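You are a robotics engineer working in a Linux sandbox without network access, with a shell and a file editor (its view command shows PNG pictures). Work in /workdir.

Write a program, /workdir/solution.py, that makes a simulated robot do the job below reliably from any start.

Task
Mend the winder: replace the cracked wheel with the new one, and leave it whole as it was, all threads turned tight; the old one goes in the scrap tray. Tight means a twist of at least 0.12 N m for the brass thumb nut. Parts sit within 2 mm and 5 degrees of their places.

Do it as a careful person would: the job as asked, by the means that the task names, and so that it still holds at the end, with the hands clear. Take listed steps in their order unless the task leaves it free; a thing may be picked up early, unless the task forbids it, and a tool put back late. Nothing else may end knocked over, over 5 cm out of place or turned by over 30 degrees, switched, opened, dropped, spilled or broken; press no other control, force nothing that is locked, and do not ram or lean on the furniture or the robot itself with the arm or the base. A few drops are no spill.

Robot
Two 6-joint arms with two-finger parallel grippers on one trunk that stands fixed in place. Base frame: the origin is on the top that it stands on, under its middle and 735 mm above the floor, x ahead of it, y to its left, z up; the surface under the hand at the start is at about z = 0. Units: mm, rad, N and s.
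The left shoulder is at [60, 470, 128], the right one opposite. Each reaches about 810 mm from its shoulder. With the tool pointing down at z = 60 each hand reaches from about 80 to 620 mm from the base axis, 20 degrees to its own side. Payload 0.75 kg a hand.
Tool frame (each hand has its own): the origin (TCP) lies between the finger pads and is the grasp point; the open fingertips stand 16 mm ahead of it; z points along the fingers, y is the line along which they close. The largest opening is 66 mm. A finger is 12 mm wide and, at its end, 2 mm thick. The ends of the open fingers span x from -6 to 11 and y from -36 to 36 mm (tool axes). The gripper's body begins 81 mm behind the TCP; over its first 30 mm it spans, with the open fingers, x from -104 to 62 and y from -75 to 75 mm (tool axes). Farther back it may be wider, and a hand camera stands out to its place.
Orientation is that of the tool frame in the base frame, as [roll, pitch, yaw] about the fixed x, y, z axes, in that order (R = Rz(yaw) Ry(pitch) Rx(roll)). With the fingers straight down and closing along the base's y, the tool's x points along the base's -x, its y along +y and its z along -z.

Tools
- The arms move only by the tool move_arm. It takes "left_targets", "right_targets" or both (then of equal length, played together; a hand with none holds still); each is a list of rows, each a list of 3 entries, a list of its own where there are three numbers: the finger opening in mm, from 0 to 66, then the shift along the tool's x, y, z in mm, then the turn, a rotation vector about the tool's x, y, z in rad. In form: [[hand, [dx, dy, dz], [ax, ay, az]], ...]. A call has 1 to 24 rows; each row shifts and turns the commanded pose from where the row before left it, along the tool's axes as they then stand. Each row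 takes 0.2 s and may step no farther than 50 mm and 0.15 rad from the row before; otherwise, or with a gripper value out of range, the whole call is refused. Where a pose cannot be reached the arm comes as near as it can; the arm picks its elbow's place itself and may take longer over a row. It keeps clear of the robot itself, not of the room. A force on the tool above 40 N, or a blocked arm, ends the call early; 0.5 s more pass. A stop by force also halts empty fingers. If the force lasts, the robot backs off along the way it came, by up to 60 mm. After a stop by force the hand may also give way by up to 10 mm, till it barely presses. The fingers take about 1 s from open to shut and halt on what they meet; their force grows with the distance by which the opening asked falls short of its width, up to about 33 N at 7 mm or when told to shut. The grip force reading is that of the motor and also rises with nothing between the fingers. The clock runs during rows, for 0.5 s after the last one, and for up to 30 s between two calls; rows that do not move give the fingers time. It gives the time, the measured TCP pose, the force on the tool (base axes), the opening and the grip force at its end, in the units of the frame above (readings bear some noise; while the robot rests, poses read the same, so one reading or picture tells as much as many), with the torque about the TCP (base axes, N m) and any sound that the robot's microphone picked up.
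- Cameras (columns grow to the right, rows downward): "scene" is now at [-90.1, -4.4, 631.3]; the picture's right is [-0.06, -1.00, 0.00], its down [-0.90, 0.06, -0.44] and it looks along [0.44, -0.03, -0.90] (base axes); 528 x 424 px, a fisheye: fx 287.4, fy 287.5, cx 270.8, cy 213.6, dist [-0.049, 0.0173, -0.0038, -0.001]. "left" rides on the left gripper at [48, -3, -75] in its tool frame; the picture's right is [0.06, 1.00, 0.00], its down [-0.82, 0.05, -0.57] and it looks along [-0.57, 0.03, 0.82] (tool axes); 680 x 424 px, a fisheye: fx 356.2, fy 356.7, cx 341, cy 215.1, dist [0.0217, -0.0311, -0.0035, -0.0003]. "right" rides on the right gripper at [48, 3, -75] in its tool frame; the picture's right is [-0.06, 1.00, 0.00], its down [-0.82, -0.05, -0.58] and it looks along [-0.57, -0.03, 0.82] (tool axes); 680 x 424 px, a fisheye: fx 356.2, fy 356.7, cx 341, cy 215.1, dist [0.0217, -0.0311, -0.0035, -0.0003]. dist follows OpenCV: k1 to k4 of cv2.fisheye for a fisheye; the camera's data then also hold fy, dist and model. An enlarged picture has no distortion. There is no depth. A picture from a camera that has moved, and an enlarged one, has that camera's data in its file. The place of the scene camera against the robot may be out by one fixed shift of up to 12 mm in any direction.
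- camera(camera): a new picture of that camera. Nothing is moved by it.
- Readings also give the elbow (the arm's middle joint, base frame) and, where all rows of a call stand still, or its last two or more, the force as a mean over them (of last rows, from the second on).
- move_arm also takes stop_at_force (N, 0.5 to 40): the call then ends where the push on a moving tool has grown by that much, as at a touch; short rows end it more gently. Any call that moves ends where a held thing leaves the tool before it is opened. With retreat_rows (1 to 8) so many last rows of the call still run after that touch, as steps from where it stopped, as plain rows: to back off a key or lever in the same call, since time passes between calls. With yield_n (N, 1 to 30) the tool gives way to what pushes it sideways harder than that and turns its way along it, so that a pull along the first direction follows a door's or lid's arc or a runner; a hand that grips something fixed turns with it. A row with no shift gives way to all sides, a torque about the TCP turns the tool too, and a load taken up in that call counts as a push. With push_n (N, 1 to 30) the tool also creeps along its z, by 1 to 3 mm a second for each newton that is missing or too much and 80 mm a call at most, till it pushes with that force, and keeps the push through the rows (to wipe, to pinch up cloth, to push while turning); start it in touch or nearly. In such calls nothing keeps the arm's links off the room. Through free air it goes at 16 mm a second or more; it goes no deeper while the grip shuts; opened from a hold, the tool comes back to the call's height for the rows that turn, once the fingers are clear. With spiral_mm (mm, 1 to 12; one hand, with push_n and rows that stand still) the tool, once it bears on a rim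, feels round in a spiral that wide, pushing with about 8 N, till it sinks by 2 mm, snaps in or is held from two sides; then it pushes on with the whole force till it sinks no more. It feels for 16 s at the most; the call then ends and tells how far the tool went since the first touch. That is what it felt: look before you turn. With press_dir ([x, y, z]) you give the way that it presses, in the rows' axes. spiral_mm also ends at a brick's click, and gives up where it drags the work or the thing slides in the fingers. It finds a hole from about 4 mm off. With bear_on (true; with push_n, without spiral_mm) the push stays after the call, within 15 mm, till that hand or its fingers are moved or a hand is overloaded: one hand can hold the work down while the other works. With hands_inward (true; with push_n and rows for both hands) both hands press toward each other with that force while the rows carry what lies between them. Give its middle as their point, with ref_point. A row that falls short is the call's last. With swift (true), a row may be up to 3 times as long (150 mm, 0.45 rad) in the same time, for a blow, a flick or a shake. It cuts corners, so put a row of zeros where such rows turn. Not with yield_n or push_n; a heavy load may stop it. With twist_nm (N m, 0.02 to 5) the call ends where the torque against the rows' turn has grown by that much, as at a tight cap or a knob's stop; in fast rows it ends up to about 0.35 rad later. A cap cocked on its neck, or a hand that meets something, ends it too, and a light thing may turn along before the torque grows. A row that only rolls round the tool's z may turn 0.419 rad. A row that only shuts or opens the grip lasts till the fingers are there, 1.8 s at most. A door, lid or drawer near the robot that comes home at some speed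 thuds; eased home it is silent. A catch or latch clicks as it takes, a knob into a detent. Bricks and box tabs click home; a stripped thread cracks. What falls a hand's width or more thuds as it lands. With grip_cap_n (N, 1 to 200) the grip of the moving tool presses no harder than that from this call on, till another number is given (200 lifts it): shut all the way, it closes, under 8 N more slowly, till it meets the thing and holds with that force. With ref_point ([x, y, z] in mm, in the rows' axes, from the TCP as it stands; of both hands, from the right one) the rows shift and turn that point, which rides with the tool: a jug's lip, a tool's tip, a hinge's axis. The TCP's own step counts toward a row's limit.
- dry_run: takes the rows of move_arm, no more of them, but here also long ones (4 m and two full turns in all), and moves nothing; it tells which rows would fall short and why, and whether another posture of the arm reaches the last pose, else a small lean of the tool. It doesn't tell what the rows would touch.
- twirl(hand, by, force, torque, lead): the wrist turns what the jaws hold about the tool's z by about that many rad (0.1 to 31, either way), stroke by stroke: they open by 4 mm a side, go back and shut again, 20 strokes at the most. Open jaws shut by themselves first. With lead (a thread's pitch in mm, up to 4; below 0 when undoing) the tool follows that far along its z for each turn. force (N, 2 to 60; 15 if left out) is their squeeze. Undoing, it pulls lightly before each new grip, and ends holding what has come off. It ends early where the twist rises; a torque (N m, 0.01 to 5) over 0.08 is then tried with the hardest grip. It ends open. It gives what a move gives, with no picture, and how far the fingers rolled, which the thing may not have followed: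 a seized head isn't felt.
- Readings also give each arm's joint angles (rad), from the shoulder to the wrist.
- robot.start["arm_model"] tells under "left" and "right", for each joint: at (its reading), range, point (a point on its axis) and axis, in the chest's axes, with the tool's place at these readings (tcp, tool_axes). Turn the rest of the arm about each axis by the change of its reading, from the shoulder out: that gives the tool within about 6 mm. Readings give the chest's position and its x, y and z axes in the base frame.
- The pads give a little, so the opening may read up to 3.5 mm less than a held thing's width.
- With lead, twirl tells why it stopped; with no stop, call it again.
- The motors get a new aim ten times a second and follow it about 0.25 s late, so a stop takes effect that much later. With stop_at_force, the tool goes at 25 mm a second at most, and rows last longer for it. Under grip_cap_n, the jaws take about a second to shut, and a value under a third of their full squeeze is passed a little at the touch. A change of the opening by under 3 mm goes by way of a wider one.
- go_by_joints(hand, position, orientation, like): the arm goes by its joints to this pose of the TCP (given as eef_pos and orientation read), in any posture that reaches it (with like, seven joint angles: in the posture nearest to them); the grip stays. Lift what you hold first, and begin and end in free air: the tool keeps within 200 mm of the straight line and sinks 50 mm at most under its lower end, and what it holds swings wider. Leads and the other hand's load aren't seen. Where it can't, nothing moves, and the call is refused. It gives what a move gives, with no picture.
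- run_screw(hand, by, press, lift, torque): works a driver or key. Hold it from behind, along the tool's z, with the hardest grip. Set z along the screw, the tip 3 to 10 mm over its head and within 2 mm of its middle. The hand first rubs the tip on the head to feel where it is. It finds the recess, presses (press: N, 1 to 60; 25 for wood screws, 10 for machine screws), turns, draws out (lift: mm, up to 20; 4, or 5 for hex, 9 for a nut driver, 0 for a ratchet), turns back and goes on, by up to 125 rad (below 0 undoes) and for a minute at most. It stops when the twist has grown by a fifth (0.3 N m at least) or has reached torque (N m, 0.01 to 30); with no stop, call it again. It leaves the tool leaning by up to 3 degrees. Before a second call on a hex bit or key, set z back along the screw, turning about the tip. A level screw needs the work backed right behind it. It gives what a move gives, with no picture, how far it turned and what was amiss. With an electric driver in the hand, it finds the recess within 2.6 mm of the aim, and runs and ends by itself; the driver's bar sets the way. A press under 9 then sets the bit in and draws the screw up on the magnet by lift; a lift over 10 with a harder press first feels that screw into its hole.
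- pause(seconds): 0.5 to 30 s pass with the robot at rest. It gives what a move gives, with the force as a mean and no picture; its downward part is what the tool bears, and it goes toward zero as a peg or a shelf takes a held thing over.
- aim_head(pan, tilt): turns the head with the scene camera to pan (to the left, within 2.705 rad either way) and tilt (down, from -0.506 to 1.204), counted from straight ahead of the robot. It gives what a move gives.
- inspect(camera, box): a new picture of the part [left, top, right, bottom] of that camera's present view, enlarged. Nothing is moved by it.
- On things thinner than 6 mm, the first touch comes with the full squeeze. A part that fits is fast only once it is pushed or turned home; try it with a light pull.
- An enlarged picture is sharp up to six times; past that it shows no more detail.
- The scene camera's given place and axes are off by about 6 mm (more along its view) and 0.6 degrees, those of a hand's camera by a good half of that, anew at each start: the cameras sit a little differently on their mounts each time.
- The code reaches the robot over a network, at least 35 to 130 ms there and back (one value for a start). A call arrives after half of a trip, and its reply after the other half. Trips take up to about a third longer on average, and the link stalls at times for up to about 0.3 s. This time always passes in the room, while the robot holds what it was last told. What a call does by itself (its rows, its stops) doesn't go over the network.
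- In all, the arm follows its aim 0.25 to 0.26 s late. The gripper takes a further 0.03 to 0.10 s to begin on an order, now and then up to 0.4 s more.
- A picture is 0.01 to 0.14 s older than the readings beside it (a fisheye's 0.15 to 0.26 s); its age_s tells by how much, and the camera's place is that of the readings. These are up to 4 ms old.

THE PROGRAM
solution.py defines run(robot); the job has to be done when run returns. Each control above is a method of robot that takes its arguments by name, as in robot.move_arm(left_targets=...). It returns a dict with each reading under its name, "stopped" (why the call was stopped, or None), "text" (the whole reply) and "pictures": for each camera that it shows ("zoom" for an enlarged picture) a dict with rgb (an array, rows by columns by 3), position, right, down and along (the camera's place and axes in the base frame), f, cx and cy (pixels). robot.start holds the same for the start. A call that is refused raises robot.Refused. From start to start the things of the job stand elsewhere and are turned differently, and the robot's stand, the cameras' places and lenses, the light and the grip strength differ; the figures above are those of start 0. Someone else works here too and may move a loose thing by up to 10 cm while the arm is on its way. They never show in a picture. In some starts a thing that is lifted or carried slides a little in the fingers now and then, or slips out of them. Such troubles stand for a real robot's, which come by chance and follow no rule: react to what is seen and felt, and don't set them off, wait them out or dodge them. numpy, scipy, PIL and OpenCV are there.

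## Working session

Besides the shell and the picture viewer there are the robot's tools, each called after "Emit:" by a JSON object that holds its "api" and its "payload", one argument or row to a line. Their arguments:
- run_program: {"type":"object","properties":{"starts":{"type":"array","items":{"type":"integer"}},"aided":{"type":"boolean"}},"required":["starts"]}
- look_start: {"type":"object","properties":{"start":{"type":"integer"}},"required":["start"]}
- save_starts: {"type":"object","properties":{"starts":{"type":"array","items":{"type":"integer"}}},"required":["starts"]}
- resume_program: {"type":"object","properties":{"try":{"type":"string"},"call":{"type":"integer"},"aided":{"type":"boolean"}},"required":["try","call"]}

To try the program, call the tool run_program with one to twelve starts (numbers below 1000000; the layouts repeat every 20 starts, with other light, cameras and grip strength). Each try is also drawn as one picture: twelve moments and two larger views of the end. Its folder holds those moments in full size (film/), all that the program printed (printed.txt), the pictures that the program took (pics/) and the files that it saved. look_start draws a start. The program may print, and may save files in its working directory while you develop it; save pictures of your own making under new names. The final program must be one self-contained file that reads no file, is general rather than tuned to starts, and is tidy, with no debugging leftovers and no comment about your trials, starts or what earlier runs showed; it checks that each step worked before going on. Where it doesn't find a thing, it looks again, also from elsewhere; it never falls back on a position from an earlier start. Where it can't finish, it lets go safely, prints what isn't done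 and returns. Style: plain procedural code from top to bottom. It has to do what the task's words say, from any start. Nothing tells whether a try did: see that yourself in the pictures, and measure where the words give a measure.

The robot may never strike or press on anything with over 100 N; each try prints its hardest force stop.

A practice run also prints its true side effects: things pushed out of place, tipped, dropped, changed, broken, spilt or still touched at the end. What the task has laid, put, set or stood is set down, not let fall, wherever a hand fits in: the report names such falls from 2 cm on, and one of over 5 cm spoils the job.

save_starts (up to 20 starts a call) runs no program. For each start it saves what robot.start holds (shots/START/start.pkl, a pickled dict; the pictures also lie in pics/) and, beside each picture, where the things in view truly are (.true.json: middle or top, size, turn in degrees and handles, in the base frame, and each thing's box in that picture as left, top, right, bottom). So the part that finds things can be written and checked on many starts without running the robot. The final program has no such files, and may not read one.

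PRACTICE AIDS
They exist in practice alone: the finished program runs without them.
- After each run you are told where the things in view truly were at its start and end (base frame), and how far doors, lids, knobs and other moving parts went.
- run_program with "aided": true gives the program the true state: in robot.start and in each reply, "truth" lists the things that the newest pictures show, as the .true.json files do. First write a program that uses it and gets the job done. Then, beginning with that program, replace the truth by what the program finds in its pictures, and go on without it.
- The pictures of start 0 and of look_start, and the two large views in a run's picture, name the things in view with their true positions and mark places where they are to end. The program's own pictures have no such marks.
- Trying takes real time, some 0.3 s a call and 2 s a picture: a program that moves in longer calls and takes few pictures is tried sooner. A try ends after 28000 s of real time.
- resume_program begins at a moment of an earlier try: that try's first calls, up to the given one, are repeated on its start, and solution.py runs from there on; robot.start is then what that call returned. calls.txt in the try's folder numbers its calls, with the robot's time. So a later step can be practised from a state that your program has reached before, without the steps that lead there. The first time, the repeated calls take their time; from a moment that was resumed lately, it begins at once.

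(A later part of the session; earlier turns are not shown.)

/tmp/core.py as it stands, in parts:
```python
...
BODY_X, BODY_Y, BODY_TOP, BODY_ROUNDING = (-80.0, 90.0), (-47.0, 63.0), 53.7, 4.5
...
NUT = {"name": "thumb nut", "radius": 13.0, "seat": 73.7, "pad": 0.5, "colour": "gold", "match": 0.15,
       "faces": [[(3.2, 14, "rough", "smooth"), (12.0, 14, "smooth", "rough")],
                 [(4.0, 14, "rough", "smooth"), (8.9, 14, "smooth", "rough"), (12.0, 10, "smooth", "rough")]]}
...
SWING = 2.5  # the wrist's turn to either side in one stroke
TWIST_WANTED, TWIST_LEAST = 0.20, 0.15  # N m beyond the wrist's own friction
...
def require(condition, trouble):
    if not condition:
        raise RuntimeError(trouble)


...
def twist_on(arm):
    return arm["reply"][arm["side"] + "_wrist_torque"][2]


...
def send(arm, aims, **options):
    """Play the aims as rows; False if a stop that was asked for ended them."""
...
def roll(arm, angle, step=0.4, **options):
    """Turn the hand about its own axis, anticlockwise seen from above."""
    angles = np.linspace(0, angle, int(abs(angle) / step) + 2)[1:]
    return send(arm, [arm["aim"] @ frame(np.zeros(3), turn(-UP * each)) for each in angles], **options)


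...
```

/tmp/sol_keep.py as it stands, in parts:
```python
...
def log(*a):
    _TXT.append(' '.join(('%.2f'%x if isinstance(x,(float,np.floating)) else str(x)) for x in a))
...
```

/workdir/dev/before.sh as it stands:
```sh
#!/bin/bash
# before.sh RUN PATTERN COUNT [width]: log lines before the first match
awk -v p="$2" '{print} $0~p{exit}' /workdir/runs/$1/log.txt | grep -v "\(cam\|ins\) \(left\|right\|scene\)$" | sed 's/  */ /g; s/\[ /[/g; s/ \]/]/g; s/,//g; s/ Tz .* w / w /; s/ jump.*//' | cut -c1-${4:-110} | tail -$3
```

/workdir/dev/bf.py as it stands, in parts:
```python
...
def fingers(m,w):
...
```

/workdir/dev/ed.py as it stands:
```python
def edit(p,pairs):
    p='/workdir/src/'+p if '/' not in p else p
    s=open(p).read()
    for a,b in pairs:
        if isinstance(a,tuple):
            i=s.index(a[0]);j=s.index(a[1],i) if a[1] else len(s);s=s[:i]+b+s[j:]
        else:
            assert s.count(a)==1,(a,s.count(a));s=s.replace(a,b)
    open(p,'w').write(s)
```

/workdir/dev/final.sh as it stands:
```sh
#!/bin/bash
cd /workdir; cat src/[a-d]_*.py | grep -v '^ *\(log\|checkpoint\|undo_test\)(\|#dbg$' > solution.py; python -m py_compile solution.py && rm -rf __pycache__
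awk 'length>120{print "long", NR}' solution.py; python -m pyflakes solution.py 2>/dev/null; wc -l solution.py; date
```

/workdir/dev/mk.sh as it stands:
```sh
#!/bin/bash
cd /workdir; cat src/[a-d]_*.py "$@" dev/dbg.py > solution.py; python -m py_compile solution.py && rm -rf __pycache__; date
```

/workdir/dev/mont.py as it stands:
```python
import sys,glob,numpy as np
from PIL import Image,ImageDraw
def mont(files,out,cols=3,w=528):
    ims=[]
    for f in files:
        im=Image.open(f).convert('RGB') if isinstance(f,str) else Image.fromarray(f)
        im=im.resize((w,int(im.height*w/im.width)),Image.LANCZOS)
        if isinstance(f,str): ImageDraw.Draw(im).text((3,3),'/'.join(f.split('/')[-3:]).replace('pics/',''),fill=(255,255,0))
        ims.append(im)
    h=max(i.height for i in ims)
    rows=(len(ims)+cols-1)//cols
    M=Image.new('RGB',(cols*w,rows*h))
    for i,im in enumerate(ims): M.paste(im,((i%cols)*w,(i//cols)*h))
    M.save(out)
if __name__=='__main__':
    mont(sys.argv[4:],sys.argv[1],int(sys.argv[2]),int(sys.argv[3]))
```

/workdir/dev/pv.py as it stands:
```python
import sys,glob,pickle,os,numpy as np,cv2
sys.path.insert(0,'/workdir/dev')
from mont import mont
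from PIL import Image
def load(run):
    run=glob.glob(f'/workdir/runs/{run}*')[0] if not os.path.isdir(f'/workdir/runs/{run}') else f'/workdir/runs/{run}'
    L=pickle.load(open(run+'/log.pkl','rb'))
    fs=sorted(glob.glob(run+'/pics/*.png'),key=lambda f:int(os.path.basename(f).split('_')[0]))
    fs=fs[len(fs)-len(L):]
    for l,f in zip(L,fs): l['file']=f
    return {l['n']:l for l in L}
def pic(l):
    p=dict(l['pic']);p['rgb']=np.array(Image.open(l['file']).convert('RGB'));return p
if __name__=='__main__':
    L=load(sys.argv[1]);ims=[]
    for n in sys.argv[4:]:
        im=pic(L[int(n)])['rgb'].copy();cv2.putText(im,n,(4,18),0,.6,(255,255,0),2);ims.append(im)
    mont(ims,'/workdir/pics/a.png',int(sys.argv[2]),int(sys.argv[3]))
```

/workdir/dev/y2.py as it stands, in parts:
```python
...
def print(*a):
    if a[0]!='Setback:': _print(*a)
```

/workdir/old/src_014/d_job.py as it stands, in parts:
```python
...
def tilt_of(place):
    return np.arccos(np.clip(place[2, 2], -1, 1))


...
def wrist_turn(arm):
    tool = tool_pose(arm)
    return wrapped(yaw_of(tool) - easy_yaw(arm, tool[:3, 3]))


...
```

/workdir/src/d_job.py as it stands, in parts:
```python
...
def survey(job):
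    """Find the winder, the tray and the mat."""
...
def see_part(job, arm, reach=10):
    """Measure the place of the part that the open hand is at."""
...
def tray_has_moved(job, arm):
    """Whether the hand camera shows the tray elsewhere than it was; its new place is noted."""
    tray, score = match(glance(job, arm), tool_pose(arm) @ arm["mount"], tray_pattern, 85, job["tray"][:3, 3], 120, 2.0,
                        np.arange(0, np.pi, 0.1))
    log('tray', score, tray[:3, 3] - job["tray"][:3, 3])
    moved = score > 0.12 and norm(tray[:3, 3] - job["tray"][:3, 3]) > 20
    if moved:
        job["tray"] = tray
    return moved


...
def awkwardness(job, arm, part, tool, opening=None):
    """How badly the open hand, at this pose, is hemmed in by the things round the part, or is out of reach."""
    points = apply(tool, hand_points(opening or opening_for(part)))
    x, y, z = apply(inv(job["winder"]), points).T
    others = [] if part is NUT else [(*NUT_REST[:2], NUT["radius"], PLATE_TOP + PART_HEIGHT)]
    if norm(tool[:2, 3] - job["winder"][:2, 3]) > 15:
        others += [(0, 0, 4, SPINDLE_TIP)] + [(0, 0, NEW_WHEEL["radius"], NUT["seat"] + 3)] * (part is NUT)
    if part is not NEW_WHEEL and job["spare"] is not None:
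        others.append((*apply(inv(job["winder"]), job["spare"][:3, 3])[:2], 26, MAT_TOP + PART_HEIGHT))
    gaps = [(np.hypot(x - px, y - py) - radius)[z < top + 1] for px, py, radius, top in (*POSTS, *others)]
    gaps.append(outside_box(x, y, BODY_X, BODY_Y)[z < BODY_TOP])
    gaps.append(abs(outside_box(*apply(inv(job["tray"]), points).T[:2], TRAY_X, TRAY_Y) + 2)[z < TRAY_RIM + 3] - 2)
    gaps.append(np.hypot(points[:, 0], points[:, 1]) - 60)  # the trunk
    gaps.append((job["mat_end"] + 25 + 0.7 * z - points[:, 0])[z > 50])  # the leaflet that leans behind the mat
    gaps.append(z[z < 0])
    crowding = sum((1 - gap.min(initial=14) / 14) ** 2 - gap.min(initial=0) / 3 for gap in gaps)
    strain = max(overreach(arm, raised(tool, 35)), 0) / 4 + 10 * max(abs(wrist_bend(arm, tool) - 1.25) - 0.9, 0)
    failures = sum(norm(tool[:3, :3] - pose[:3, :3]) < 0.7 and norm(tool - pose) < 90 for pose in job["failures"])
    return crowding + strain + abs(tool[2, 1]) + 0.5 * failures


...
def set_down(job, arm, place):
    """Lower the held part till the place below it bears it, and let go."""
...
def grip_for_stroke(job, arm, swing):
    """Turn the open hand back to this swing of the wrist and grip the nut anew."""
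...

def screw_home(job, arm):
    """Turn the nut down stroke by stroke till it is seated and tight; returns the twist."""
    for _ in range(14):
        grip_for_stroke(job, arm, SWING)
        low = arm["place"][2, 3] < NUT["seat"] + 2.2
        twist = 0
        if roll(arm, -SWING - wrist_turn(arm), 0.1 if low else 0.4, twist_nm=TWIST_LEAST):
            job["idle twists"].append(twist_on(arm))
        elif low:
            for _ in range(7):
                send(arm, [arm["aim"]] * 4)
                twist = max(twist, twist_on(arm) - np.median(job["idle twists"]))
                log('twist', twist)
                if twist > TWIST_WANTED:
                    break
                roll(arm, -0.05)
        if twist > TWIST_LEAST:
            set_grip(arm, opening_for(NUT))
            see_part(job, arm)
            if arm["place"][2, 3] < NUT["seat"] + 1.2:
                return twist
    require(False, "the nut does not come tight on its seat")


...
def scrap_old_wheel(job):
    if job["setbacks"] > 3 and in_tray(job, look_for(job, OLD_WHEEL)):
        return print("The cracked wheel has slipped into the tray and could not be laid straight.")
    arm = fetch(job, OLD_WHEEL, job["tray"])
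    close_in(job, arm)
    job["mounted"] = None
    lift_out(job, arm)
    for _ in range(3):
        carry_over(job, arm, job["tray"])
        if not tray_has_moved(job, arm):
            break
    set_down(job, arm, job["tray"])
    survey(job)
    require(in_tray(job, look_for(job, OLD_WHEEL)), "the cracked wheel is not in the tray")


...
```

```bash
cd /workdir && dev/before.sh 023_start154 'STEP check' 46 150 | grep -v "^twist" | sed 's/{.twist_nm.: 0.15}/TW/; s/row .*//' ; echo;  dev/before.sh 023_start145 'STEP check' 50 150 | grep -v "^twist" | sed 's/{.twist_nm.: 0.15}/TW/; s/row .*//' | head -0;  awk '/STEP check/{exit} {print}' runs/023_start154/log.txt | grep Tz | tail -18 | sed 's/.* Tz//' | awk '{printf "%s ",$1}'; echo; awk '/STEP check/{exit} {print}' runs/023_start145/log.txt | grep Tz | tail -28 | sed 's/  */ /g; s/,//g; s/{.*}/TW/; s/row .*//' | cut -d' ' -f4- | sed 's/\[[^]]*\] L//'
```

```text
 #381 442.60 1r g40 [-0.5 -1.3 0.] R [215.9 -58.2 94.8] F [-1.6 -5.2 -1.2] w 40.50 0.10 
 #382 443.40 1r g40 [1.5 0.3 -0.] R [217.0 -56.6 94.8] F [0.1 -0.6 0.0] w 40.50 0.10 
 #383 444.20 1r g40 [-1.2 0.6 -0.] R [216.6 -57.8 95.0] F [-1.3 -2.0 -0.6] w 40.50 0.10 
 #384 445.40 1r g16 [0. 0. 0.] R [216.7 -57.9 95.1] F [-0.8 -1.5 -0.1] w 25.10 25.50 
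 #385 451.70 24r g16 [0. 0. 0.] R TW [217.7 -56.5 94.7] F [0.2 1.2 0.5] w 25.10 24.90 
 #386 457.10 24r g16 [0. 0. 0.] R TW [218.1 -58.3 94.3] F [-0.5 -1.9 1.5] w 25.10 25.50 
 #387 458.30 3r g16 [0. 0. 0.] R TW [217.9 -58.5 94.3] F [-0.4 -1.2 0.2] w 25.10 25.70 
 #388 459.40 1r g40 [0. 0. 0.] R [217.9 -58.4 94.3] F [-0.5 -0.8 -2.0] w 40.00 0.10 
 #389 462.70 13r g40 [0. 0. 0.] R [218.2 -57.6 94.7] F [1.0 2.0 -0.3] w 40.00 0.10 
 #390 cam right brass(218 -57 81 48 0)
 loc 164 0.2/5 tcp [0.1 0.2 95.7] tilt [-0.1 0.3] yaw 121
see thu [0.93 0.97 0.43] [0.17 -0.39 73.9] [-0.81 -0.16]
 #392 464.00 1r g40 [-1.2 -0.6 0.] R [216.8 -56.9 94.6] F [1.5 3.2 0.1] w 40.00 0.00 
 #393 464.80 1r g40 [0. 1.6 -0.] R [216.3 -58.1 94.4] F [0.1 2.2 -1.1] w 40.00 0.10 
 loc 167 0.2/5 tcp [0.7 -1.5 95.8] tilt [0.1 -0.4] yaw 122
see thu [0.95 0.97 0.43] [0.14 -0.38 74.02] [-0.66 -0.07]
 #396 466.20 1r g40 [1. -0. -0.] R [218.1 -58.7 94.7] F [1.1 2.0 0.0] w 40.00 0.10 
 #397 467.00 1r g40 [-0.7 -1.9 0.] R [216.7 -58.4 94.7] F [-0.8 -2.2 -0.1] w 40.00 0.00 
 #398 468.20 1r g16 [0. 0. 0.] R [216.3 -58.3 94.8] F [-0.9 -2.0 -0.3] w 24.30 25.00 
 #399 475.20 24r g16 [0. 0. 0.] R TW [217.5 -56.2 94.4] F [1.6 0.7 0.2] w 24.30 25.40 
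 #400 481.30 24r g16 [0. 0. 0.] R TW [209.7 -56.1 94.8] F [0.9 1.7 2.1] w 22.10 24.90 
 #401 482.70 4r g16 [0. 0. 0.] R [209.6 -56.1 94.8] F [-0.5 3.0 1.7] w 22.10 24.50 
 #402 483.50 1r g16 [0. 0. 0.] R [209.4 -55.9 94.8] F [-0.3 1.8 -0.3] w 21.90 23.90 
 #403 485.40 4r g16 [0. 0. 0.] R [209.3 -55.8 94.8] F [-1.2 0.1 -0.6] w 21.90 29.60 
 #404 486.30 1r g16 [0. 0. 0.] R [209.1 -55.3 94.6] F [0.7 2.2 -0.3] w 21.30 28.60 
 #405 487.70 4r g16 [0. 0. 0.] R [209.1 -55.3 94.6] F [-1.8 -1.5 1.1] w 21.30 28.40 
 #406 488.50 1r g16 [0. 0. 0.] R [208.6 -54.8 94.6] F [-0.5 0.6 -0.1] w 21.10 27.10 
 #407 489.90 4r g16 [0. 0. 0.] R [208.4 -54.9 94.7] F [-0.4 3.0 0.7] w 20.80 27.40 
 #408 490.80 1r g16 [0. 0. 0.] R [208.3 -54.6 94.7] F [1.1 2.8 0.7] w 20.80 25.80 
 #409 492.20 4r g16 [0. 0. 0.] R [208.3 -54.5 94.7] F [1.7 3.6 -0.1] w 20.80 26.40 
 #410 493.10 1r g16 [0. 0. 0.] R [208.7 -54.4 94.7] F [0.2 0.9 0.1] w 20.80 26.70 
 #411 494.60 4r g16 [0. 0. 0.] R [208.7 -54.4 94.7] F [1.0 2.5 0.0] w 20.50 26.20 
 #412 495.40 1r g16 [0. 0. 0.] R [209.2 -54.4 94.8] F [0.7 1.4 1.2] w 20.50 26.30 
 #413 496.80 4r g16 [0. 0. 0.] R [209.2 -54.4 94.8] F [-0.4 1.4 -0.4] w 20.50 26.30 
 #414 497.80 1r g40 [0. 0. 0.] R [209.2 -54.9 94.7] F [1.0 2.9 1.3] w 39.40 0.00 
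 #415 cam right bench(227 -62 51 -89 0) new(218 -58 66 135 0) brass(218 -58 81 -113 0)
 loc 174 0.2/3 tcp [-3.9 -8.5 95.5] tilt [0.1 -0.7] yaw -117
see thu [0.92 0.99 0.43] [0.02 0.84 73.14] [-0.07 -0.37]
CHECKPOINT 416 STEP check_tray

-0.03 0.00 0.09 -0.33 -0.25 0.21 0.18 0.23 0.14 0.29 0.11 0.34 0.17 0.34 0.23 0.48 0.38 0.03 
1r g40 [-1.1 -0.6 -3.4] R [264.8 -12.2 95.4] F [2.0 2.3 0.8] Tz 0.07 w 40.20 0.00 
1r g16 [0. 0. 0.] R [263.8 -11.9 95.6] F [0.3 2.2 -0.4] Tz 0.02 w 25.10 25.10 
24r g16 [0. 0. 0.] R TW [264.0 -11.8 95.4] F [-0.7 -3.6 -0.2] Tz 0.11 w 25.10 25.10 
24r g16 [0. 0. 0.] R TW [256.7 -9.9 95.1] F [-0.5 0.6 2.1] Tz -0.26 w 23.00 25.20 
4r g16 [0. 0. 0.] R [256.7 -10.0 95.1] F [-0.7 1.5 1.2] Tz -0.30 w 23.00 25.30 
1r g16 [0. 0. 0.] R [256.7 -9.8 95.1] F [1.1 4.4 2.6] Tz 0.32 w 23.00 25.40 
4r g16 [0. 0. 0.] R [256.7 -9.7 95.1] F [2.0 3.7 2.9] Tz 0.06 w 22.80 24.60 
1r g16 [0. 0. 0.] R [256.3 -9.2 95.2] F [-0.8 -2.7 0.3] Tz 0.18 w 22.10 28.60 
4r g16 [0. 0. 0.] R [256.2 -9.2 95.2] F [-3.2 -4.6 0.3] Tz 0.02 w 22.10 28.40 
1r g16 [0. 0. 0.] R [255.9 -8.7 95.2] F [0.6 1.7 -0.5] Tz 0.29 w 21.60 27.30 
4r g16 [0. 0. 0.] R [255.9 -8.7 95.2] F [-0.8 0.3 1.1] Tz 0.16 w 21.60 27.50 
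1r g16 [0. 0. 0.] R [255.6 -8.1 95.3] F [0.8 3.1 0.2] Tz 0.32 w 21.40 26.40 
4r g16 [0. 0. 0.] R [255.5 -8.1 95.3] F [0.7 1.8 0.1] Tz 0.21 w 21.40 26.30 
1r g16 [0. 0. 0.] R [255.4 -7.5 95.0] F [1.8 6.0 0.3] Tz 0.30 w 20.90 25.40 
4r g16 [0. 0. 0.] R [255.4 -7.5 95.0] F [2.5 6.0 0.1] Tz 0.18 w 20.90 25.30 
1r g16 [0. 0. 0.] R [255.2 -7.2 95.0] F [0.2 -0.4 0.7] Tz 0.25 w 20.70 17.10 
4r g16 [0. 0. 0.] R [255.3 -7.2 95.0] F [3.5 7.8 2.4] Tz 0.20 w 20.70 17.10 
1r g16 [0. 0. 0.] R [255.1 -6.7 95.4] F [-0.2 2.6 0.1] Tz 0.26 w 20.50 15.80 
1r g40 [0. 0. 0.] R [255.4 -8.9 94.9] F [-0.8 -0.3 0.0] Tz 0.05 w 40.50 0.10 
11r g40 [0. 0. 0.] R [257.2 -10.0 94.9] F [-0.2 -0.6 -0.3] Tz -0.06 w 40.50 0.10 
4r g40 [ 5.2 6.9 -6.9] R [263.5 -13.7 94.4] F [3.0 8.0 0.4] Tz -0.08 w 40.50 0.10 
1r g40 [ 0.5 -2.9 -0.4] R [263.1 -13.4 96.6] F [-1.0 -2.4 -1.7] Tz 0.11 w 40.50 0.10 
1r g16 [0. 0. 0.] R [263.0 -13.1 96.7] F [1.1 1.0 -0.2] Tz 0.03 w 25.10 25.20 
24r g16 [0. 0. 0.] R TW [262.3 -13.3 97.3] F [0.1 0.0 1.3] Tz -0.19 w 24.60 23.20 
4r g16 [0. 0. 0.] R [262.3 -13.3 97.3] F [-1.4 -0.3 0.6] Tz -0.18 w 24.60 23.30 
1r g16 [0. 0. 0.] R [262.6 -13.2 97.3] F [1.3 1.1 2.0] Tz 0.39 w 24.60 23.80 
4r g16 [0. 0. 0.] R [262.6 -13.2 97.3] F [1.8 2.4 1.7] Tz 0.35 w 24.60 23.60 
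1r g40 [0. 0. 0.] R [262.3 -13.5 97.0] F [0.2 -2.1 -1.0] Tz 0.09 w 39.60 0.10 
```

```bash
cd /workdir && grep -H "undo" runs/*/printed.txt | cut -c1-150 | head -20; python - <<'E'
import sys;sys.path.insert(0,'dev')
from pv import *
L=load('023_start145');print([t for t in L[max(k for k in L if L[k]['cam']!='scene')]['truth'] if 'nut' in t['name']])
E
ls runs/023_start145; grep "brass(" runs/023_start145/log.txt | tail -5 | cut -c1-120; tail -3 runs/023_start145/calls.txt | cut -c1-200
```

```text
runs/015_start19/printed.txt:undo [-0.29, -0.27, -0.32, -0.3, -0.29, -0.26, -0.24, -0.2, -0.2, -0.17, -0.16, -0.14]
runs/015_start2/printed.txt:undo [-0.19, -0.17, -0.17, -0.16, -0.08, -0.21, -0.21, -0.26, -0.29, -0.27, -0.28, -0.2]
runs/015_start8/printed.txt:undo [-0.25, -0.28, -0.26, -0.23, -0.23, -0.17, -0.13, -0.07, -0.03, -0.24, -0.26, -0.28]
[{'name': 'brass thumb nut', 'centre': [267.0, -15.0, 81.0], 'size': [26.0, 26.0, 14.0], 'yaw': 178.0, 'tilt': 0, 'foot_top_z': [74.0, 88.0]}]
calls.txt
film
film.png
joints.pkl
log.pkl
log.txt
pics
printed.txt
solution.py
state0.pkl
state11.pkl
state147.pkl
state194.pkl
state242.pkl
state271.pkl
state426.pkl
state563.pkl
  #487 cam right brass(267, -14, 83, -151, 0)
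  #504 cam right brass(267, -14, 82, -77, 0)
  #519 cam right brass(267, -14, 81, -2, 0)
  #550 cam right bench(275, -17, 51, -74, 0) new(267, -15, 66, 59, 0) brass(266, -15, 81, 179, 0)
  #562 cam right bench(276, -18, 51, -74, 0) new(267, -15, 66, 58, 0) brass(267, -15, 81, 178, 0)
569 660.2 s aim_head
570 660.2 s camera
571 660.3 s inspect
```

```bash
cd /workdir && python - <<'E'
import sys;sys.path.insert(0,'dev')
from ed import edit
edit('d_job.py',[
('[z < BODY_TOP])','[z < BODY_TOP - BODY_ROUNDING])'),
('job["tray"][:3, 3]) > 20','job["tray"][:3, 3]) > 32'),
('''    set_down(job, arm, job["tray"])
    survey(job)''','''    set_down(job, arm, job["tray"])
    see_part(job, arm)
    require(tilt_of(arm["place"]) < 0.2, "the cracked wheel leans on the tray's rim")
    survey(job)'''),
(('def screw_home(','        if twist > TWIST_LEAST:'),'''def lean_on_nut(job, arm):
    """Turn on in small steps; returns the greatest twist that the nut bears while it is well in the fingers."""
    twist = 0.0
    for _ in range(7):
        roll(arm, -0.05)
        send(arm, [arm["aim"]] * 4)
        if arm["width"] < 2 * NUT["radius"] - 3:
            break
        twist = max(twist, twist_on(arm) - np.median(job["idle twists"] or 0.1))
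        log('twist', twist)
        if twist > TWIST_WANTED:
            break
    return twist


def screw_home(job, arm):
    """Turn the nut down stroke by stroke till it is seated and tight; returns the twist."""
    for _ in range(14):
        grip_for_stroke(job, arm, SWING)
        low = arm["place"][2, 3] < NUT["seat"] + 2.2
        twist = 0.0
        if roll(arm, -SWING - wrist_turn(arm), 0.1 if low else 0.4, twist_nm=TWIST_LEAST):
            if not low:
                job["idle twists"].append(twist_on(arm))
        elif low:
            twist = lean_on_nut(job, arm)
'''),
])
E
for r in runs/023*; do echo -n "${r##*start}: "; awk '/nut on/{f=1} f' $r/log.txt | grep "twist_nm" | sed 's/  */ /g' | awk '{for(i=1;i<=NF;i++) if($i=="Tz") printf "%s%s ", $(i+1), ($3=="24r"||$3=="3r"||$3=="2r")?"s":""; }'; echo; done
```

```text
140: 0.11 0.05 0.09 0.10 0.03 0.08s 0.09s 0.11s 0.12s 0.09s 0.13s 0.15s -0.12s 
141: 0.10 0.11 0.07 0.10 0.10 0.10s 0.07s 0.11s 0.11s 0.10s 0.13s 0.12s -0.15s 
142: 0.10 0.08 0.06 0.08 0.05 0.04 0.09s 0.07s 0.10s 0.08s -0.22s 
143: 0.15 0.07 0.10 0.10 0.07 0.09s 0.07s 0.10s 0.09s 0.09s 0.07s 0.09s -0.15s 
145: 0.14 0.11 0.08 0.04 0.12 0.07 0.08s 0.04s 0.09s 0.11s -0.26s -0.19s 
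147: 0.10 0.07 0.07 0.08 0.12 0.05s 0.10s 0.10s 0.05s 0.16s 0.13s 0.10s -0.20s 
148: 0.11 0.11 0.13 0.14 0.10 0.09s 0.08s 0.10s 0.09s 0.13s 0.12s 0.08s -0.25s 
150: 0.08 0.07 0.11 0.09 0.11 0.08 0.10s 0.09s 0.07s 0.08s -0.15s 
151: 0.12 0.11 0.10 0.13 0.12 0.13s 0.12s 0.16s 0.12s 0.12s 0.13s 0.11s -0.13s 
154: 0.06 0.03 0.05 0.05 0.07 0.10s 0.05s 0.10s 0.09s 0.07s 0.12s 0.09s -0.33s 
156: 0.10 0.07 0.07 0.06 0.04 0.09s 0.12s 0.11s 0.07s 0.08s 0.10s 0.07s -0.20s 
159: 0.06 0.13 0.11 0.04 0.09 0.11 0.11s 0.13s 0.11s 0.16s -0.15s 
```

```bash
cd /workdir && dev/final.sh && python - <<'E'
import ast,re
s=open('solution.py').read();t=ast.parse(s)
names=[n.name for n in t.body if isinstance(n,ast.FunctionDef)]+[x.id for n in t.body if isinstance(n,ast.Assign) for x in ast.walk(n.targets[0]) if isinstance(x,ast.Name)]+[a.asname or a.name for n in t.body if isinstance(n,(ast.Import,ast.ImportFrom)) for a in n.names]
print('unused',[n for n in names if len(re.findall(r'\b%s\b'%n,s))<2])
for f in ast.walk(t):
    if isinstance(f,ast.FunctionDef):
        st={x.id for x in ast.walk(f) if isinstance(x,ast.Name) and isinstance(x.ctx,ast.Store)}|{a.arg for a in f.args.args}
        ld={x.id for x in ast.walk(f) if isinstance(x,ast.Name) and isinstance(x.ctx,ast.Load)}
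        if st-ld-{'_'}: print(f.name,st-ld-{'_'})
print([k for k in set(re.findall(r'"([a-z_ ]{2,14})"',s)) if s.count('"%s"'%k)+len(re.findall(r'\b%s='%k,s))<2])
E
grep -n -B3 "^# ---" solution.py | cut -c1-60 | grep -v "^--" | awk 'NR%4==2' 
```

```text
1440 solution.py
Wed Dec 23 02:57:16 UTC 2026
unused ['run']
['_wrist_torque', 'xyz', '_orientation', 'new wheel', '_contact_force', 'fy', 'position', 'at', 'ij', '_joint angles', '_gripper_width', 'cy', 'not bench', 'not brass', 'arm_model', 'along', 'thumb nut', 'cx', 'not dim', 'down', 'not red', 'not brown', 'yz', 'zoom', 'tcp', 'tool_axes', 'scene', '_targets', 'deferred', 'chest position', '_eef_pos', 'out of reach', 'point', 'not black', 'cracked wheel']
60-
131-
328-
413-
475-
675-
931-
1053-
1267-
1326-
```

Emit:
{"api": "run_program", "payload": {
  "starts": [1004,1006,1009,1012,1013,1015,1017,1018,1022,1031]
}}

```text
start 1004: the program ran to its end; ended at 490 s after 466 calls; force stops 0; side effects: none; picture: runs/024_start1004/film.png
truly, at the start (base frame, mm): bench winder middle [303.0, 17.0, 51.0], turned -56.0 degrees; new wheel middle [361.0, 215.0, 13.0], turned -109.0 degrees; brass thumb nut middle [294.0, 16.0, 81.0], turned -56.0 degrees; cracked wheel middle [294.0, 16.0, 66.0], turned -56.0 degrees; scrap top [302.0, -182.0, 10.0], turned -91.0 degrees; scrap tray middle [302.0, -182.0, 18.0], turned -91.0 degrees; winder project board middle [299.0, -7.0, 3.0], turned -91.0 degrees; winder leaflet middle [559.0, 7.0, 133.0], turned -89.0 degrees
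truly, at the end (base frame, mm): bench winder middle [298.0, 21.0, 51.0], turned -60.0 degrees; new wheel middle [288.0, 21.0, 66.0], turned -129.0 degrees; brass thumb nut middle [288.0, 22.0, 81.0], turned -85.0 degrees; cracked wheel middle [294.0, -181.0, 17.0], turned -30.0 degrees; scrap top [302.0, -182.0, 10.0], turned -91.0 degrees; scrap tray middle [302.0, -182.0, 18.0], turned -91.0 degrees; winder project board middle [299.0, -7.0, 3.0], turned -91.0 degrees; winder leaflet middle [559.0, 7.0, 133.0], turned -89.0 degrees
Setback: the new wheel is not where it was expected
The winder is mended, its nut tight with about 0.30 N m.

start 1006: the program ran to its end; ended at 488 s after 413 calls; force stops 0; side effects: none; picture: runs/024_start1006/film.png
truly, at the start (base frame, mm): bench winder middle [285.0, -11.0, 51.0], turned -65.0 degrees; new wheel middle [303.0, 169.0, 13.0], turned 129.0 degrees; brass thumb nut middle [276.0, -10.0, 81.0], turned -65.0 degrees; cracked wheel middle [276.0, -10.0, 66.0], turned -65.0 degrees; scrap top [270.0, -217.0, 10.0], turned -84.0 degrees; scrap tray middle [270.0, -217.0, 18.0], turned -84.0 degrees; winder leaflet middle [534.0, -98.0, 133.0], turned -88.0 degrees; winder project board middle [247.0, -43.0, 3.0], turned -84.0 degrees
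truly, at the end (base frame, mm): bench winder middle [279.0, -7.0, 51.0], turned -68.0 degrees; new wheel middle [270.0, -6.0, 66.0], turned 113.0 degrees; brass thumb nut middle [270.0, -6.0, 81.0], turned -18.0 degrees; cracked wheel middle [269.0, -217.0, 17.0], turned -29.0 degrees; scrap top [270.0, -217.0, 10.0], turned -84.0 degrees; scrap tray middle [270.0, -217.0, 18.0], turned -84.0 degrees; winder leaflet middle [534.0, -98.0, 133.0], turned -88.0 degrees; winder project board middle [247.0, -43.0, 3.0], turned -84.0 degrees
The winder is mended, its nut tight with about 0.31 N m.

start 1009: the program ran to its end; ended at 444 s after 400 calls; force stops 0; side effects: none; picture: runs/024_start1009/film.png
truly, at the start (base frame, mm): bench winder middle [211.0, 60.0, 51.0], turned -90.0 degrees; new wheel middle [334.0, -22.0, 13.0], turned -105.0 degrees; brass thumb nut middle [203.0, 65.0, 81.0], turned -90.0 degrees; cracked wheel middle [203.0, 65.0, 66.0], turned -90.0 degrees; scrap top [268.0, -125.0, 10.0], turned -87.0 degrees; scrap tray middle [268.0, -125.0, 18.0], turned -87.0 degrees; winder project board middle [255.0, 49.0, 3.0], turned -87.0 degrees; winder leaflet middle [538.0, 26.0, 133.0], turned -91.0 degrees
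truly, at the end (base frame, mm): bench winder middle [210.0, 63.0, 51.0], turned -91.0 degrees; new wheel middle [201.0, 68.0, 66.0], turned -114.0 degrees; brass thumb nut middle [202.0, 68.0, 81.0], turned -58.0 degrees; cracked wheel middle [265.0, -125.0, 17.0], turned -43.0 degrees; scrap top [268.0, -125.0, 10.0], turned -87.0 degrees; scrap tray middle [268.0, -125.0, 18.0], turned -87.0 degrees; winder project board middle [255.0, 50.0, 3.0], turned -87.0 degrees; winder leaflet middle [538.0, 26.0, 133.0], turned -91.0 degrees
The winder is mended, its nut tight with about 0.32 N m.

start 1012: the program ran to its end; ended at 457 s after 420 calls; force stops 0; side effects: none; picture: runs/024_start1012/film.png
truly, at the start (base frame, mm): bench winder middle [242.0, -60.0, 51.0], turned -117.0 degrees; new wheel middle [227.0, 151.0, 13.0], turned -155.0 degrees; brass thumb nut middle [238.0, -52.0, 81.0], turned -117.0 degrees; cracked wheel middle [238.0, -52.0, 66.0], turned -117.0 degrees; scrap top [267.0, -256.0, 10.0], turned -87.0 degrees; winder project board middle [253.0, -82.0, 3.0], turned -87.0 degrees; scrap tray middle [267.0, -256.0, 18.0], turned -87.0 degrees; winder leaflet middle [529.0, -83.0, 133.0], turned -87.0 degrees
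truly, at the end (base frame, mm): bench winder middle [235.0, -63.0, 51.0], turned -112.0 degrees; new wheel middle [229.0, -55.0, 66.0], turned -173.0 degrees; brass thumb nut middle [229.0, -55.0, 81.0], turned -95.0 degrees; cracked wheel middle [270.0, -249.0, 17.0], turned -62.0 degrees; scrap top [267.0, -256.0, 10.0], turned -87.0 degrees; scrap tray middle [267.0, -256.0, 18.0], turned -87.0 degrees; winder leaflet middle [529.0, -83.0, 133.0], turned -87.0 degrees; winder project board middle [252.0, -82.0, 3.0], turned -87.0 degrees
The winder is mended, its nut tight with about 0.32 N m.

start 1013: the program ran to its end; ended at 450 s after 418 calls; force stops 0; side effects: none; picture: runs/024_start1013/film.png
truly, at the start (base frame, mm): bench winder middle [234.0, 28.0, 51.0], turned -106.0 degrees; new wheel middle [302.0, 176.0, 13.0], turned -48.0 degrees; brass thumb nut middle [228.0, 35.0, 81.0], turned -106.0 degrees; cracked wheel middle [228.0, 35.0, 66.0], turned -106.0 degrees; scrap top [235.0, -135.0, 10.0], turned -92.0 degrees; scrap tray middle [235.0, -135.0, 18.0], turned -92.0 degrees; winder leaflet middle [511.0, -39.0, 133.0], turned -91.0 degrees; winder project board middle [236.0, 40.0, 3.0], turned -92.0 degrees
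truly, at the end (base frame, mm): bench winder middle [232.0, 34.0, 51.0], turned -111.0 degrees; new wheel middle [227.0, 41.0, 66.0], turned -77.0 degrees; brass thumb nut middle [227.0, 42.0, 81.0], turned -172.0 degrees; cracked wheel middle [234.0, -136.0, 17.0], turned -62.0 degrees; scrap top [235.0, -135.0, 10.0], turned -92.0 degrees; scrap tray middle [235.0, -135.0, 18.0], turned -92.0 degrees; winder leaflet middle [511.0, -39.0, 133.0], turned -91.0 degrees; winder project board middle [236.0, 40.0, 3.0], turned -92.0 degrees
The winder is mended, its nut tight with about 0.26 N m.

start 1015: the program ran to its end; ended at 454 s after 396 calls; force stops 0; side effects: none; picture: runs/024_start1015/film.png
truly, at the start (base frame, mm): bench winder middle [191.0, 75.0, 51.0], turned -98.0 degrees; new wheel middle [366.0, 104.0, 13.0], turned 97.0 degrees; brass thumb nut middle [184.0, 81.0, 81.0], turned -98.0 degrees; cracked wheel middle [184.0, 81.0, 66.0], turned -98.0 degrees; scrap top [253.0, -108.0, 10.0], turned -92.0 degrees; scrap tray middle [253.0, -108.0, 18.0], turned -92.0 degrees; winder leaflet middle [530.0, 64.0, 133.0], turned -89.0 degrees; winder project board middle [255.0, 68.0, 3.0], turned -92.0 degrees
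truly, at the end (base frame, mm): bench winder middle [190.0, 78.0, 51.0], turned -99.0 degrees; new wheel middle [183.0, 83.0, 66.0], turned 73.0 degrees; brass thumb nut middle [183.0, 84.0, 81.0], turned -89.0 degrees; cracked wheel middle [250.0, -104.0, 17.0], turned -95.0 degrees; scrap top [253.0, -107.0, 10.0], turned -93.0 degrees; scrap tray middle [253.0, -107.0, 18.0], turned -93.0 degrees; winder leaflet middle [530.0, 64.0, 133.0], turned -89.0 degrees; winder project board middle [255.0, 68.0, 3.0], turned -92.0 degrees
The winder is mended, its nut tight with about 0.29 N m.

start 1017: the program ran to its end; ended at 428 s after 377 calls; force stops 0; side effects: none; picture: runs/024_start1017/film.png
truly, at the start (base frame, mm): bench winder middle [239.0, 12.0, 51.0], turned -68.0 degrees; new wheel middle [252.0, 214.0, 13.0], turned 111.0 degrees; brass thumb nut middle [229.0, 14.0, 81.0], turned -68.0 degrees; cracked wheel middle [229.0, 14.0, 66.0], turned -68.0 degrees; scrap top [253.0, -180.0, 10.0], turned -92.0 degrees; winder leaflet middle [529.0, -137.0, 133.0], turned -90.0 degrees; scrap tray middle [253.0, -180.0, 18.0], turned -92.0 degrees; winder project board middle [254.0, -5.0, 3.0], turned -92.0 degrees
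truly, at the end (base frame, mm): bench winder middle [231.0, 22.0, 51.0], turned -75.0 degrees; new wheel middle [222.0, 25.0, 66.0], turned 90.0 degrees; brass thumb nut middle [222.0, 25.0, 81.0], turned -21.0 degrees; cracked wheel middle [252.0, -176.0, 17.0], turned -35.0 degrees; scrap top [253.0, -180.0, 10.0], turned -92.0 degrees; winder leaflet middle [529.0, -137.0, 133.0], turned -90.0 degrees; scrap tray middle [253.0, -180.0, 18.0], turned -92.0 degrees; winder project board middle [254.0, -5.0, 3.0], turned -92.0 degrees
The winder is mended, its nut tight with about 0.23 N m.

start 1018: the program ran to its end; ended at 490 s after 428 calls; force stops 0; side effects: none; picture: runs/024_start1018/film.png
truly, at the start (base frame, mm): bench winder middle [211.0, -48.0, 51.0], turned -75.0 degrees; new wheel middle [168.0, 180.0, 13.0], turned -147.0 degrees; brass thumb nut middle [202.0, -45.0, 81.0], turned -75.0 degrees; cracked wheel middle [202.0, -45.0, 66.0], turned -75.0 degrees; scrap top [264.0, -206.0, 10.0], turned -88.0 degrees; winder project board middle [252.0, -31.0, 3.0], turned -88.0 degrees; scrap tray middle [264.0, -206.0, 18.0], turned -88.0 degrees; winder leaflet middle [530.0, -64.0, 133.0], turned -93.0 degrees
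truly, at the end (base frame, mm): bench winder middle [201.0, -54.0, 51.0], turned -68.0 degrees; new wheel middle [192.0, -53.0, 66.0], turned -147.0 degrees; brass thumb nut middle [192.0, -53.0, 81.0], turned -131.0 degrees; cracked wheel middle [261.0, -205.0, 17.0], turned -28.0 degrees; scrap top [264.0, -205.0, 10.0], turned -88.0 degrees; scrap tray middle [264.0, -205.0, 18.0], turned -88.0 degrees; winder leaflet middle [530.0, -64.0, 133.0], turned -93.0 degrees; winder project board middle [252.0, -31.0, 3.0], turned -88.0 degrees
The winder is mended, its nut tight with about 0.28 N m.

start 1022: the program ran to its end; ended at 451 s after 405 calls; force stops 0; side effects: none; picture: runs/024_start1022/film.png
truly, at the start (base frame, mm): bench winder middle [218.0, -11.0, 51.0], turned -118.0 degrees; new wheel middle [195.0, 179.0, 13.0], turned -36.0 degrees; brass thumb nut middle [214.0, -3.0, 81.0], turned -118.0 degrees; cracked wheel middle [214.0, -3.0, 66.0], turned -118.0 degrees; scrap top [239.0, -197.0, 10.0], turned -97.0 degrees; scrap tray middle [239.0, -197.0, 18.0], turned -97.0 degrees; winder project board middle [255.0, -23.0, 3.0], turned -97.0 degrees; winder leaflet middle [543.0, -78.0, 133.0], turned -90.0 degrees
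truly, at the end (base frame, mm): bench winder middle [218.0, -48.0, 51.0], turned -116.0 degrees; new wheel middle [213.0, -40.0, 66.0], turned -54.0 degrees; brass thumb nut middle [213.0, -40.0, 81.0], turned -116.0 degrees; cracked wheel middle [232.0, -202.0, 17.0], turned -77.0 degrees; scrap top [242.0, -196.0, 10.0], turned -96.0 degrees; scrap tray middle [242.0, -196.0, 18.0], turned -96.0 degrees; winder leaflet middle [543.0, -78.0, 133.0], turned -90.0 degrees; winder project board middle [254.0, -23.0, 3.0], turned -97.0 degrees
The winder is mended, its nut tight with about 0.33 N m.

start 1031: the program ran to its end; ended at 477 s after 430 calls; force stops 0; side effects: none; picture: runs/024_start1031/film.png
truly, at the start (base frame, mm): bench winder middle [274.0, 69.0, 51.0], turned -108.0 degrees; new wheel middle [353.0, 243.0, 13.0], turned 169.0 degrees; brass thumb nut middle [268.0, 76.0, 81.0], turned -108.0 degrees; cracked wheel middle [268.0, 76.0, 66.0], turned -108.0 degrees; scrap top [317.0, -108.0, 10.0], turned -89.0 degrees; scrap tray middle [317.0, -108.0, 18.0], turned -89.0 degrees; winder project board middle [308.0, 67.0, 3.0], turned -89.0 degrees; winder leaflet middle [589.0, 82.0, 133.0], turned -93.0 degrees
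truly, at the end (base frame, mm): bench winder middle [272.0, 72.0, 51.0], turned -110.0 degrees; new wheel middle [266.0, 79.0, 66.0], turned 146.0 degrees; brass thumb nut middle [266.0, 79.0, 81.0], turned -96.0 degrees; cracked wheel middle [316.0, -118.0, 17.0], turned -59.0 degrees; scrap top [316.0, -108.0, 10.0], turned -89.0 degrees; scrap tray middle [316.0, -108.0, 18.0], turned -89.0 degrees; winder project board middle [308.0, 67.0, 3.0], turned -89.0 degrees; winder leaflet middle [589.0, 82.0, 133.0], turned -93.0 degrees
Setback: the new wheel is not where it was expected
The winder is mended, its nut tight with about 0.22 N m.
```

View /workdir/runs/024_start1022/film.png

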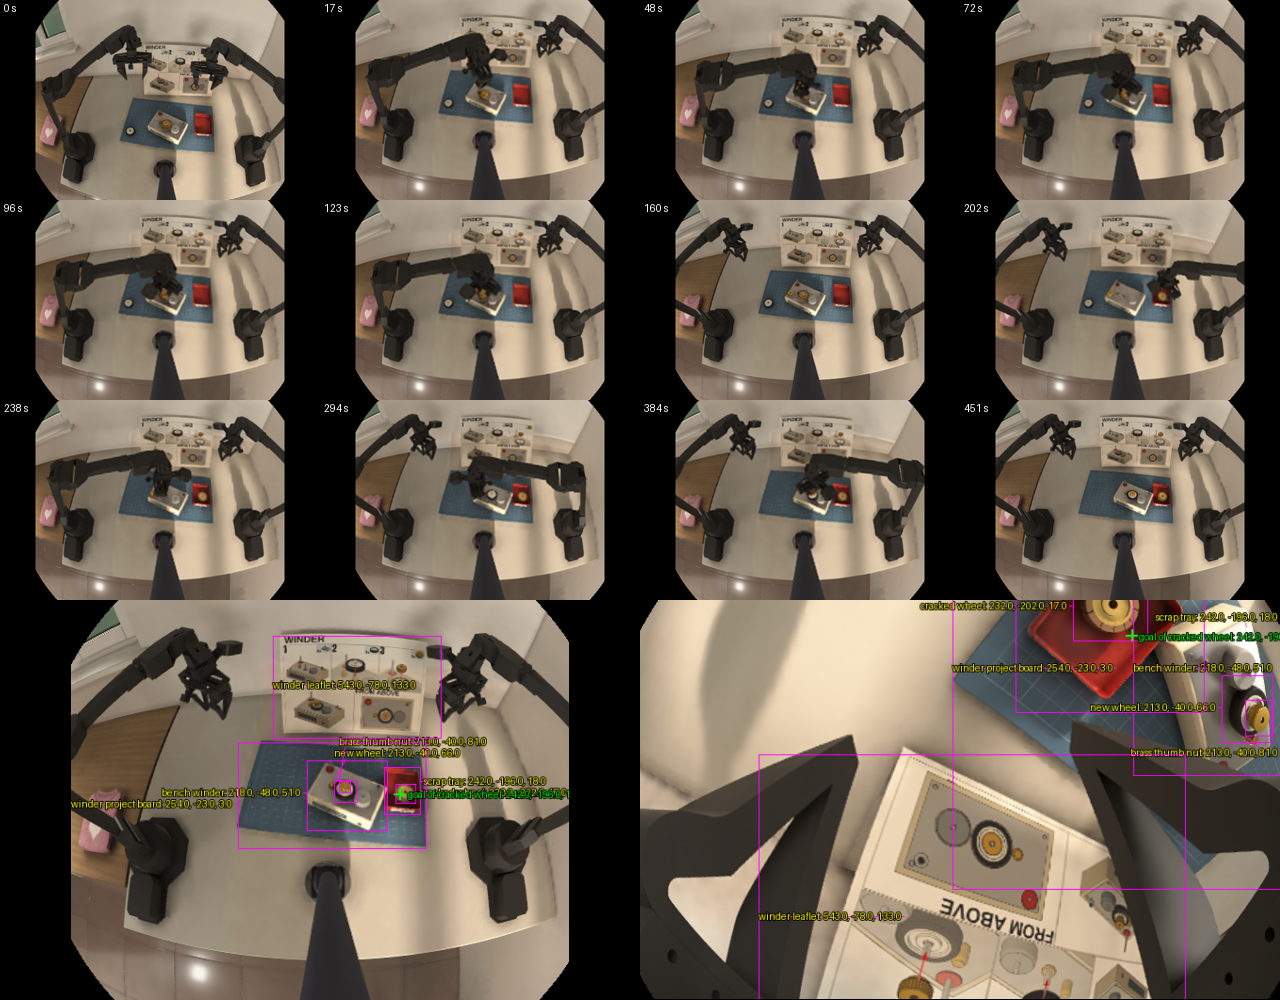

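```bash
cd /workdir && cp solution.py old/final_024.py && cp -r src old/src_024 && ls runs/024_start1022 && ls runs/024_start1022/pics | wc -l && ls runs/024_start1022/pics | grep "scene.png" | tr '\n' ' '; dev/mk.sh
```

```text
calls.txt
film
film.png
pics
printed.txt
solution.py
300
000_scene.png 007_scene.png 014_scene.png 175_scene.png 218_scene.png 221_scene.png 280_scene.png 443_scene.png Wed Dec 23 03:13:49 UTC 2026
```

Emit:
{"api": "run_program", "payload": {
  "starts": [1022],
  "aided": true
}}

```text
start 1022: the program ran to its end; ended at 450 s after 400 calls; force stops 0; side effects: none; picture: runs/025_start1022/film.png
truly, at the start (base frame, mm): bench winder middle [218.0, -11.0, 51.0], turned -118.0 degrees; new wheel middle [195.0, 179.0, 13.0], turned -36.0 degrees; brass thumb nut middle [214.0, -3.0, 81.0], turned -118.0 degrees; cracked wheel middle [214.0, -3.0, 66.0], turned -118.0 degrees; scrap top [239.0, -197.0, 10.0], turned -97.0 degrees; scrap tray middle [239.0, -197.0, 18.0], turned -97.0 degrees; winder project board middle [255.0, -23.0, 3.0], turned -97.0 degrees; winder leaflet middle [543.0, -78.0, 133.0], turned -90.0 degrees
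truly, at the end (base frame, mm): bench winder middle [213.0, -5.0, 51.0], turned -121.0 degrees; new wheel middle [209.0, 3.0, 66.0], turned -56.0 degrees; brass thumb nut middle [209.0, 3.0, 81.0], turned -106.0 degrees; cracked wheel middle [233.0, -202.0, 17.0], turned -79.0 degrees; scrap top [244.0, -195.0, 10.0], turned -96.0 degrees; scrap tray middle [244.0, -195.0, 18.0], turned -96.0 degrees; winder leaflet middle [543.0, -78.0, 133.0], turned -90.0 degrees; winder project board middle [255.0, -23.0, 3.0], turned -97.0 degrees
The winder is mended, its nut tight with about 0.24 N m.
```

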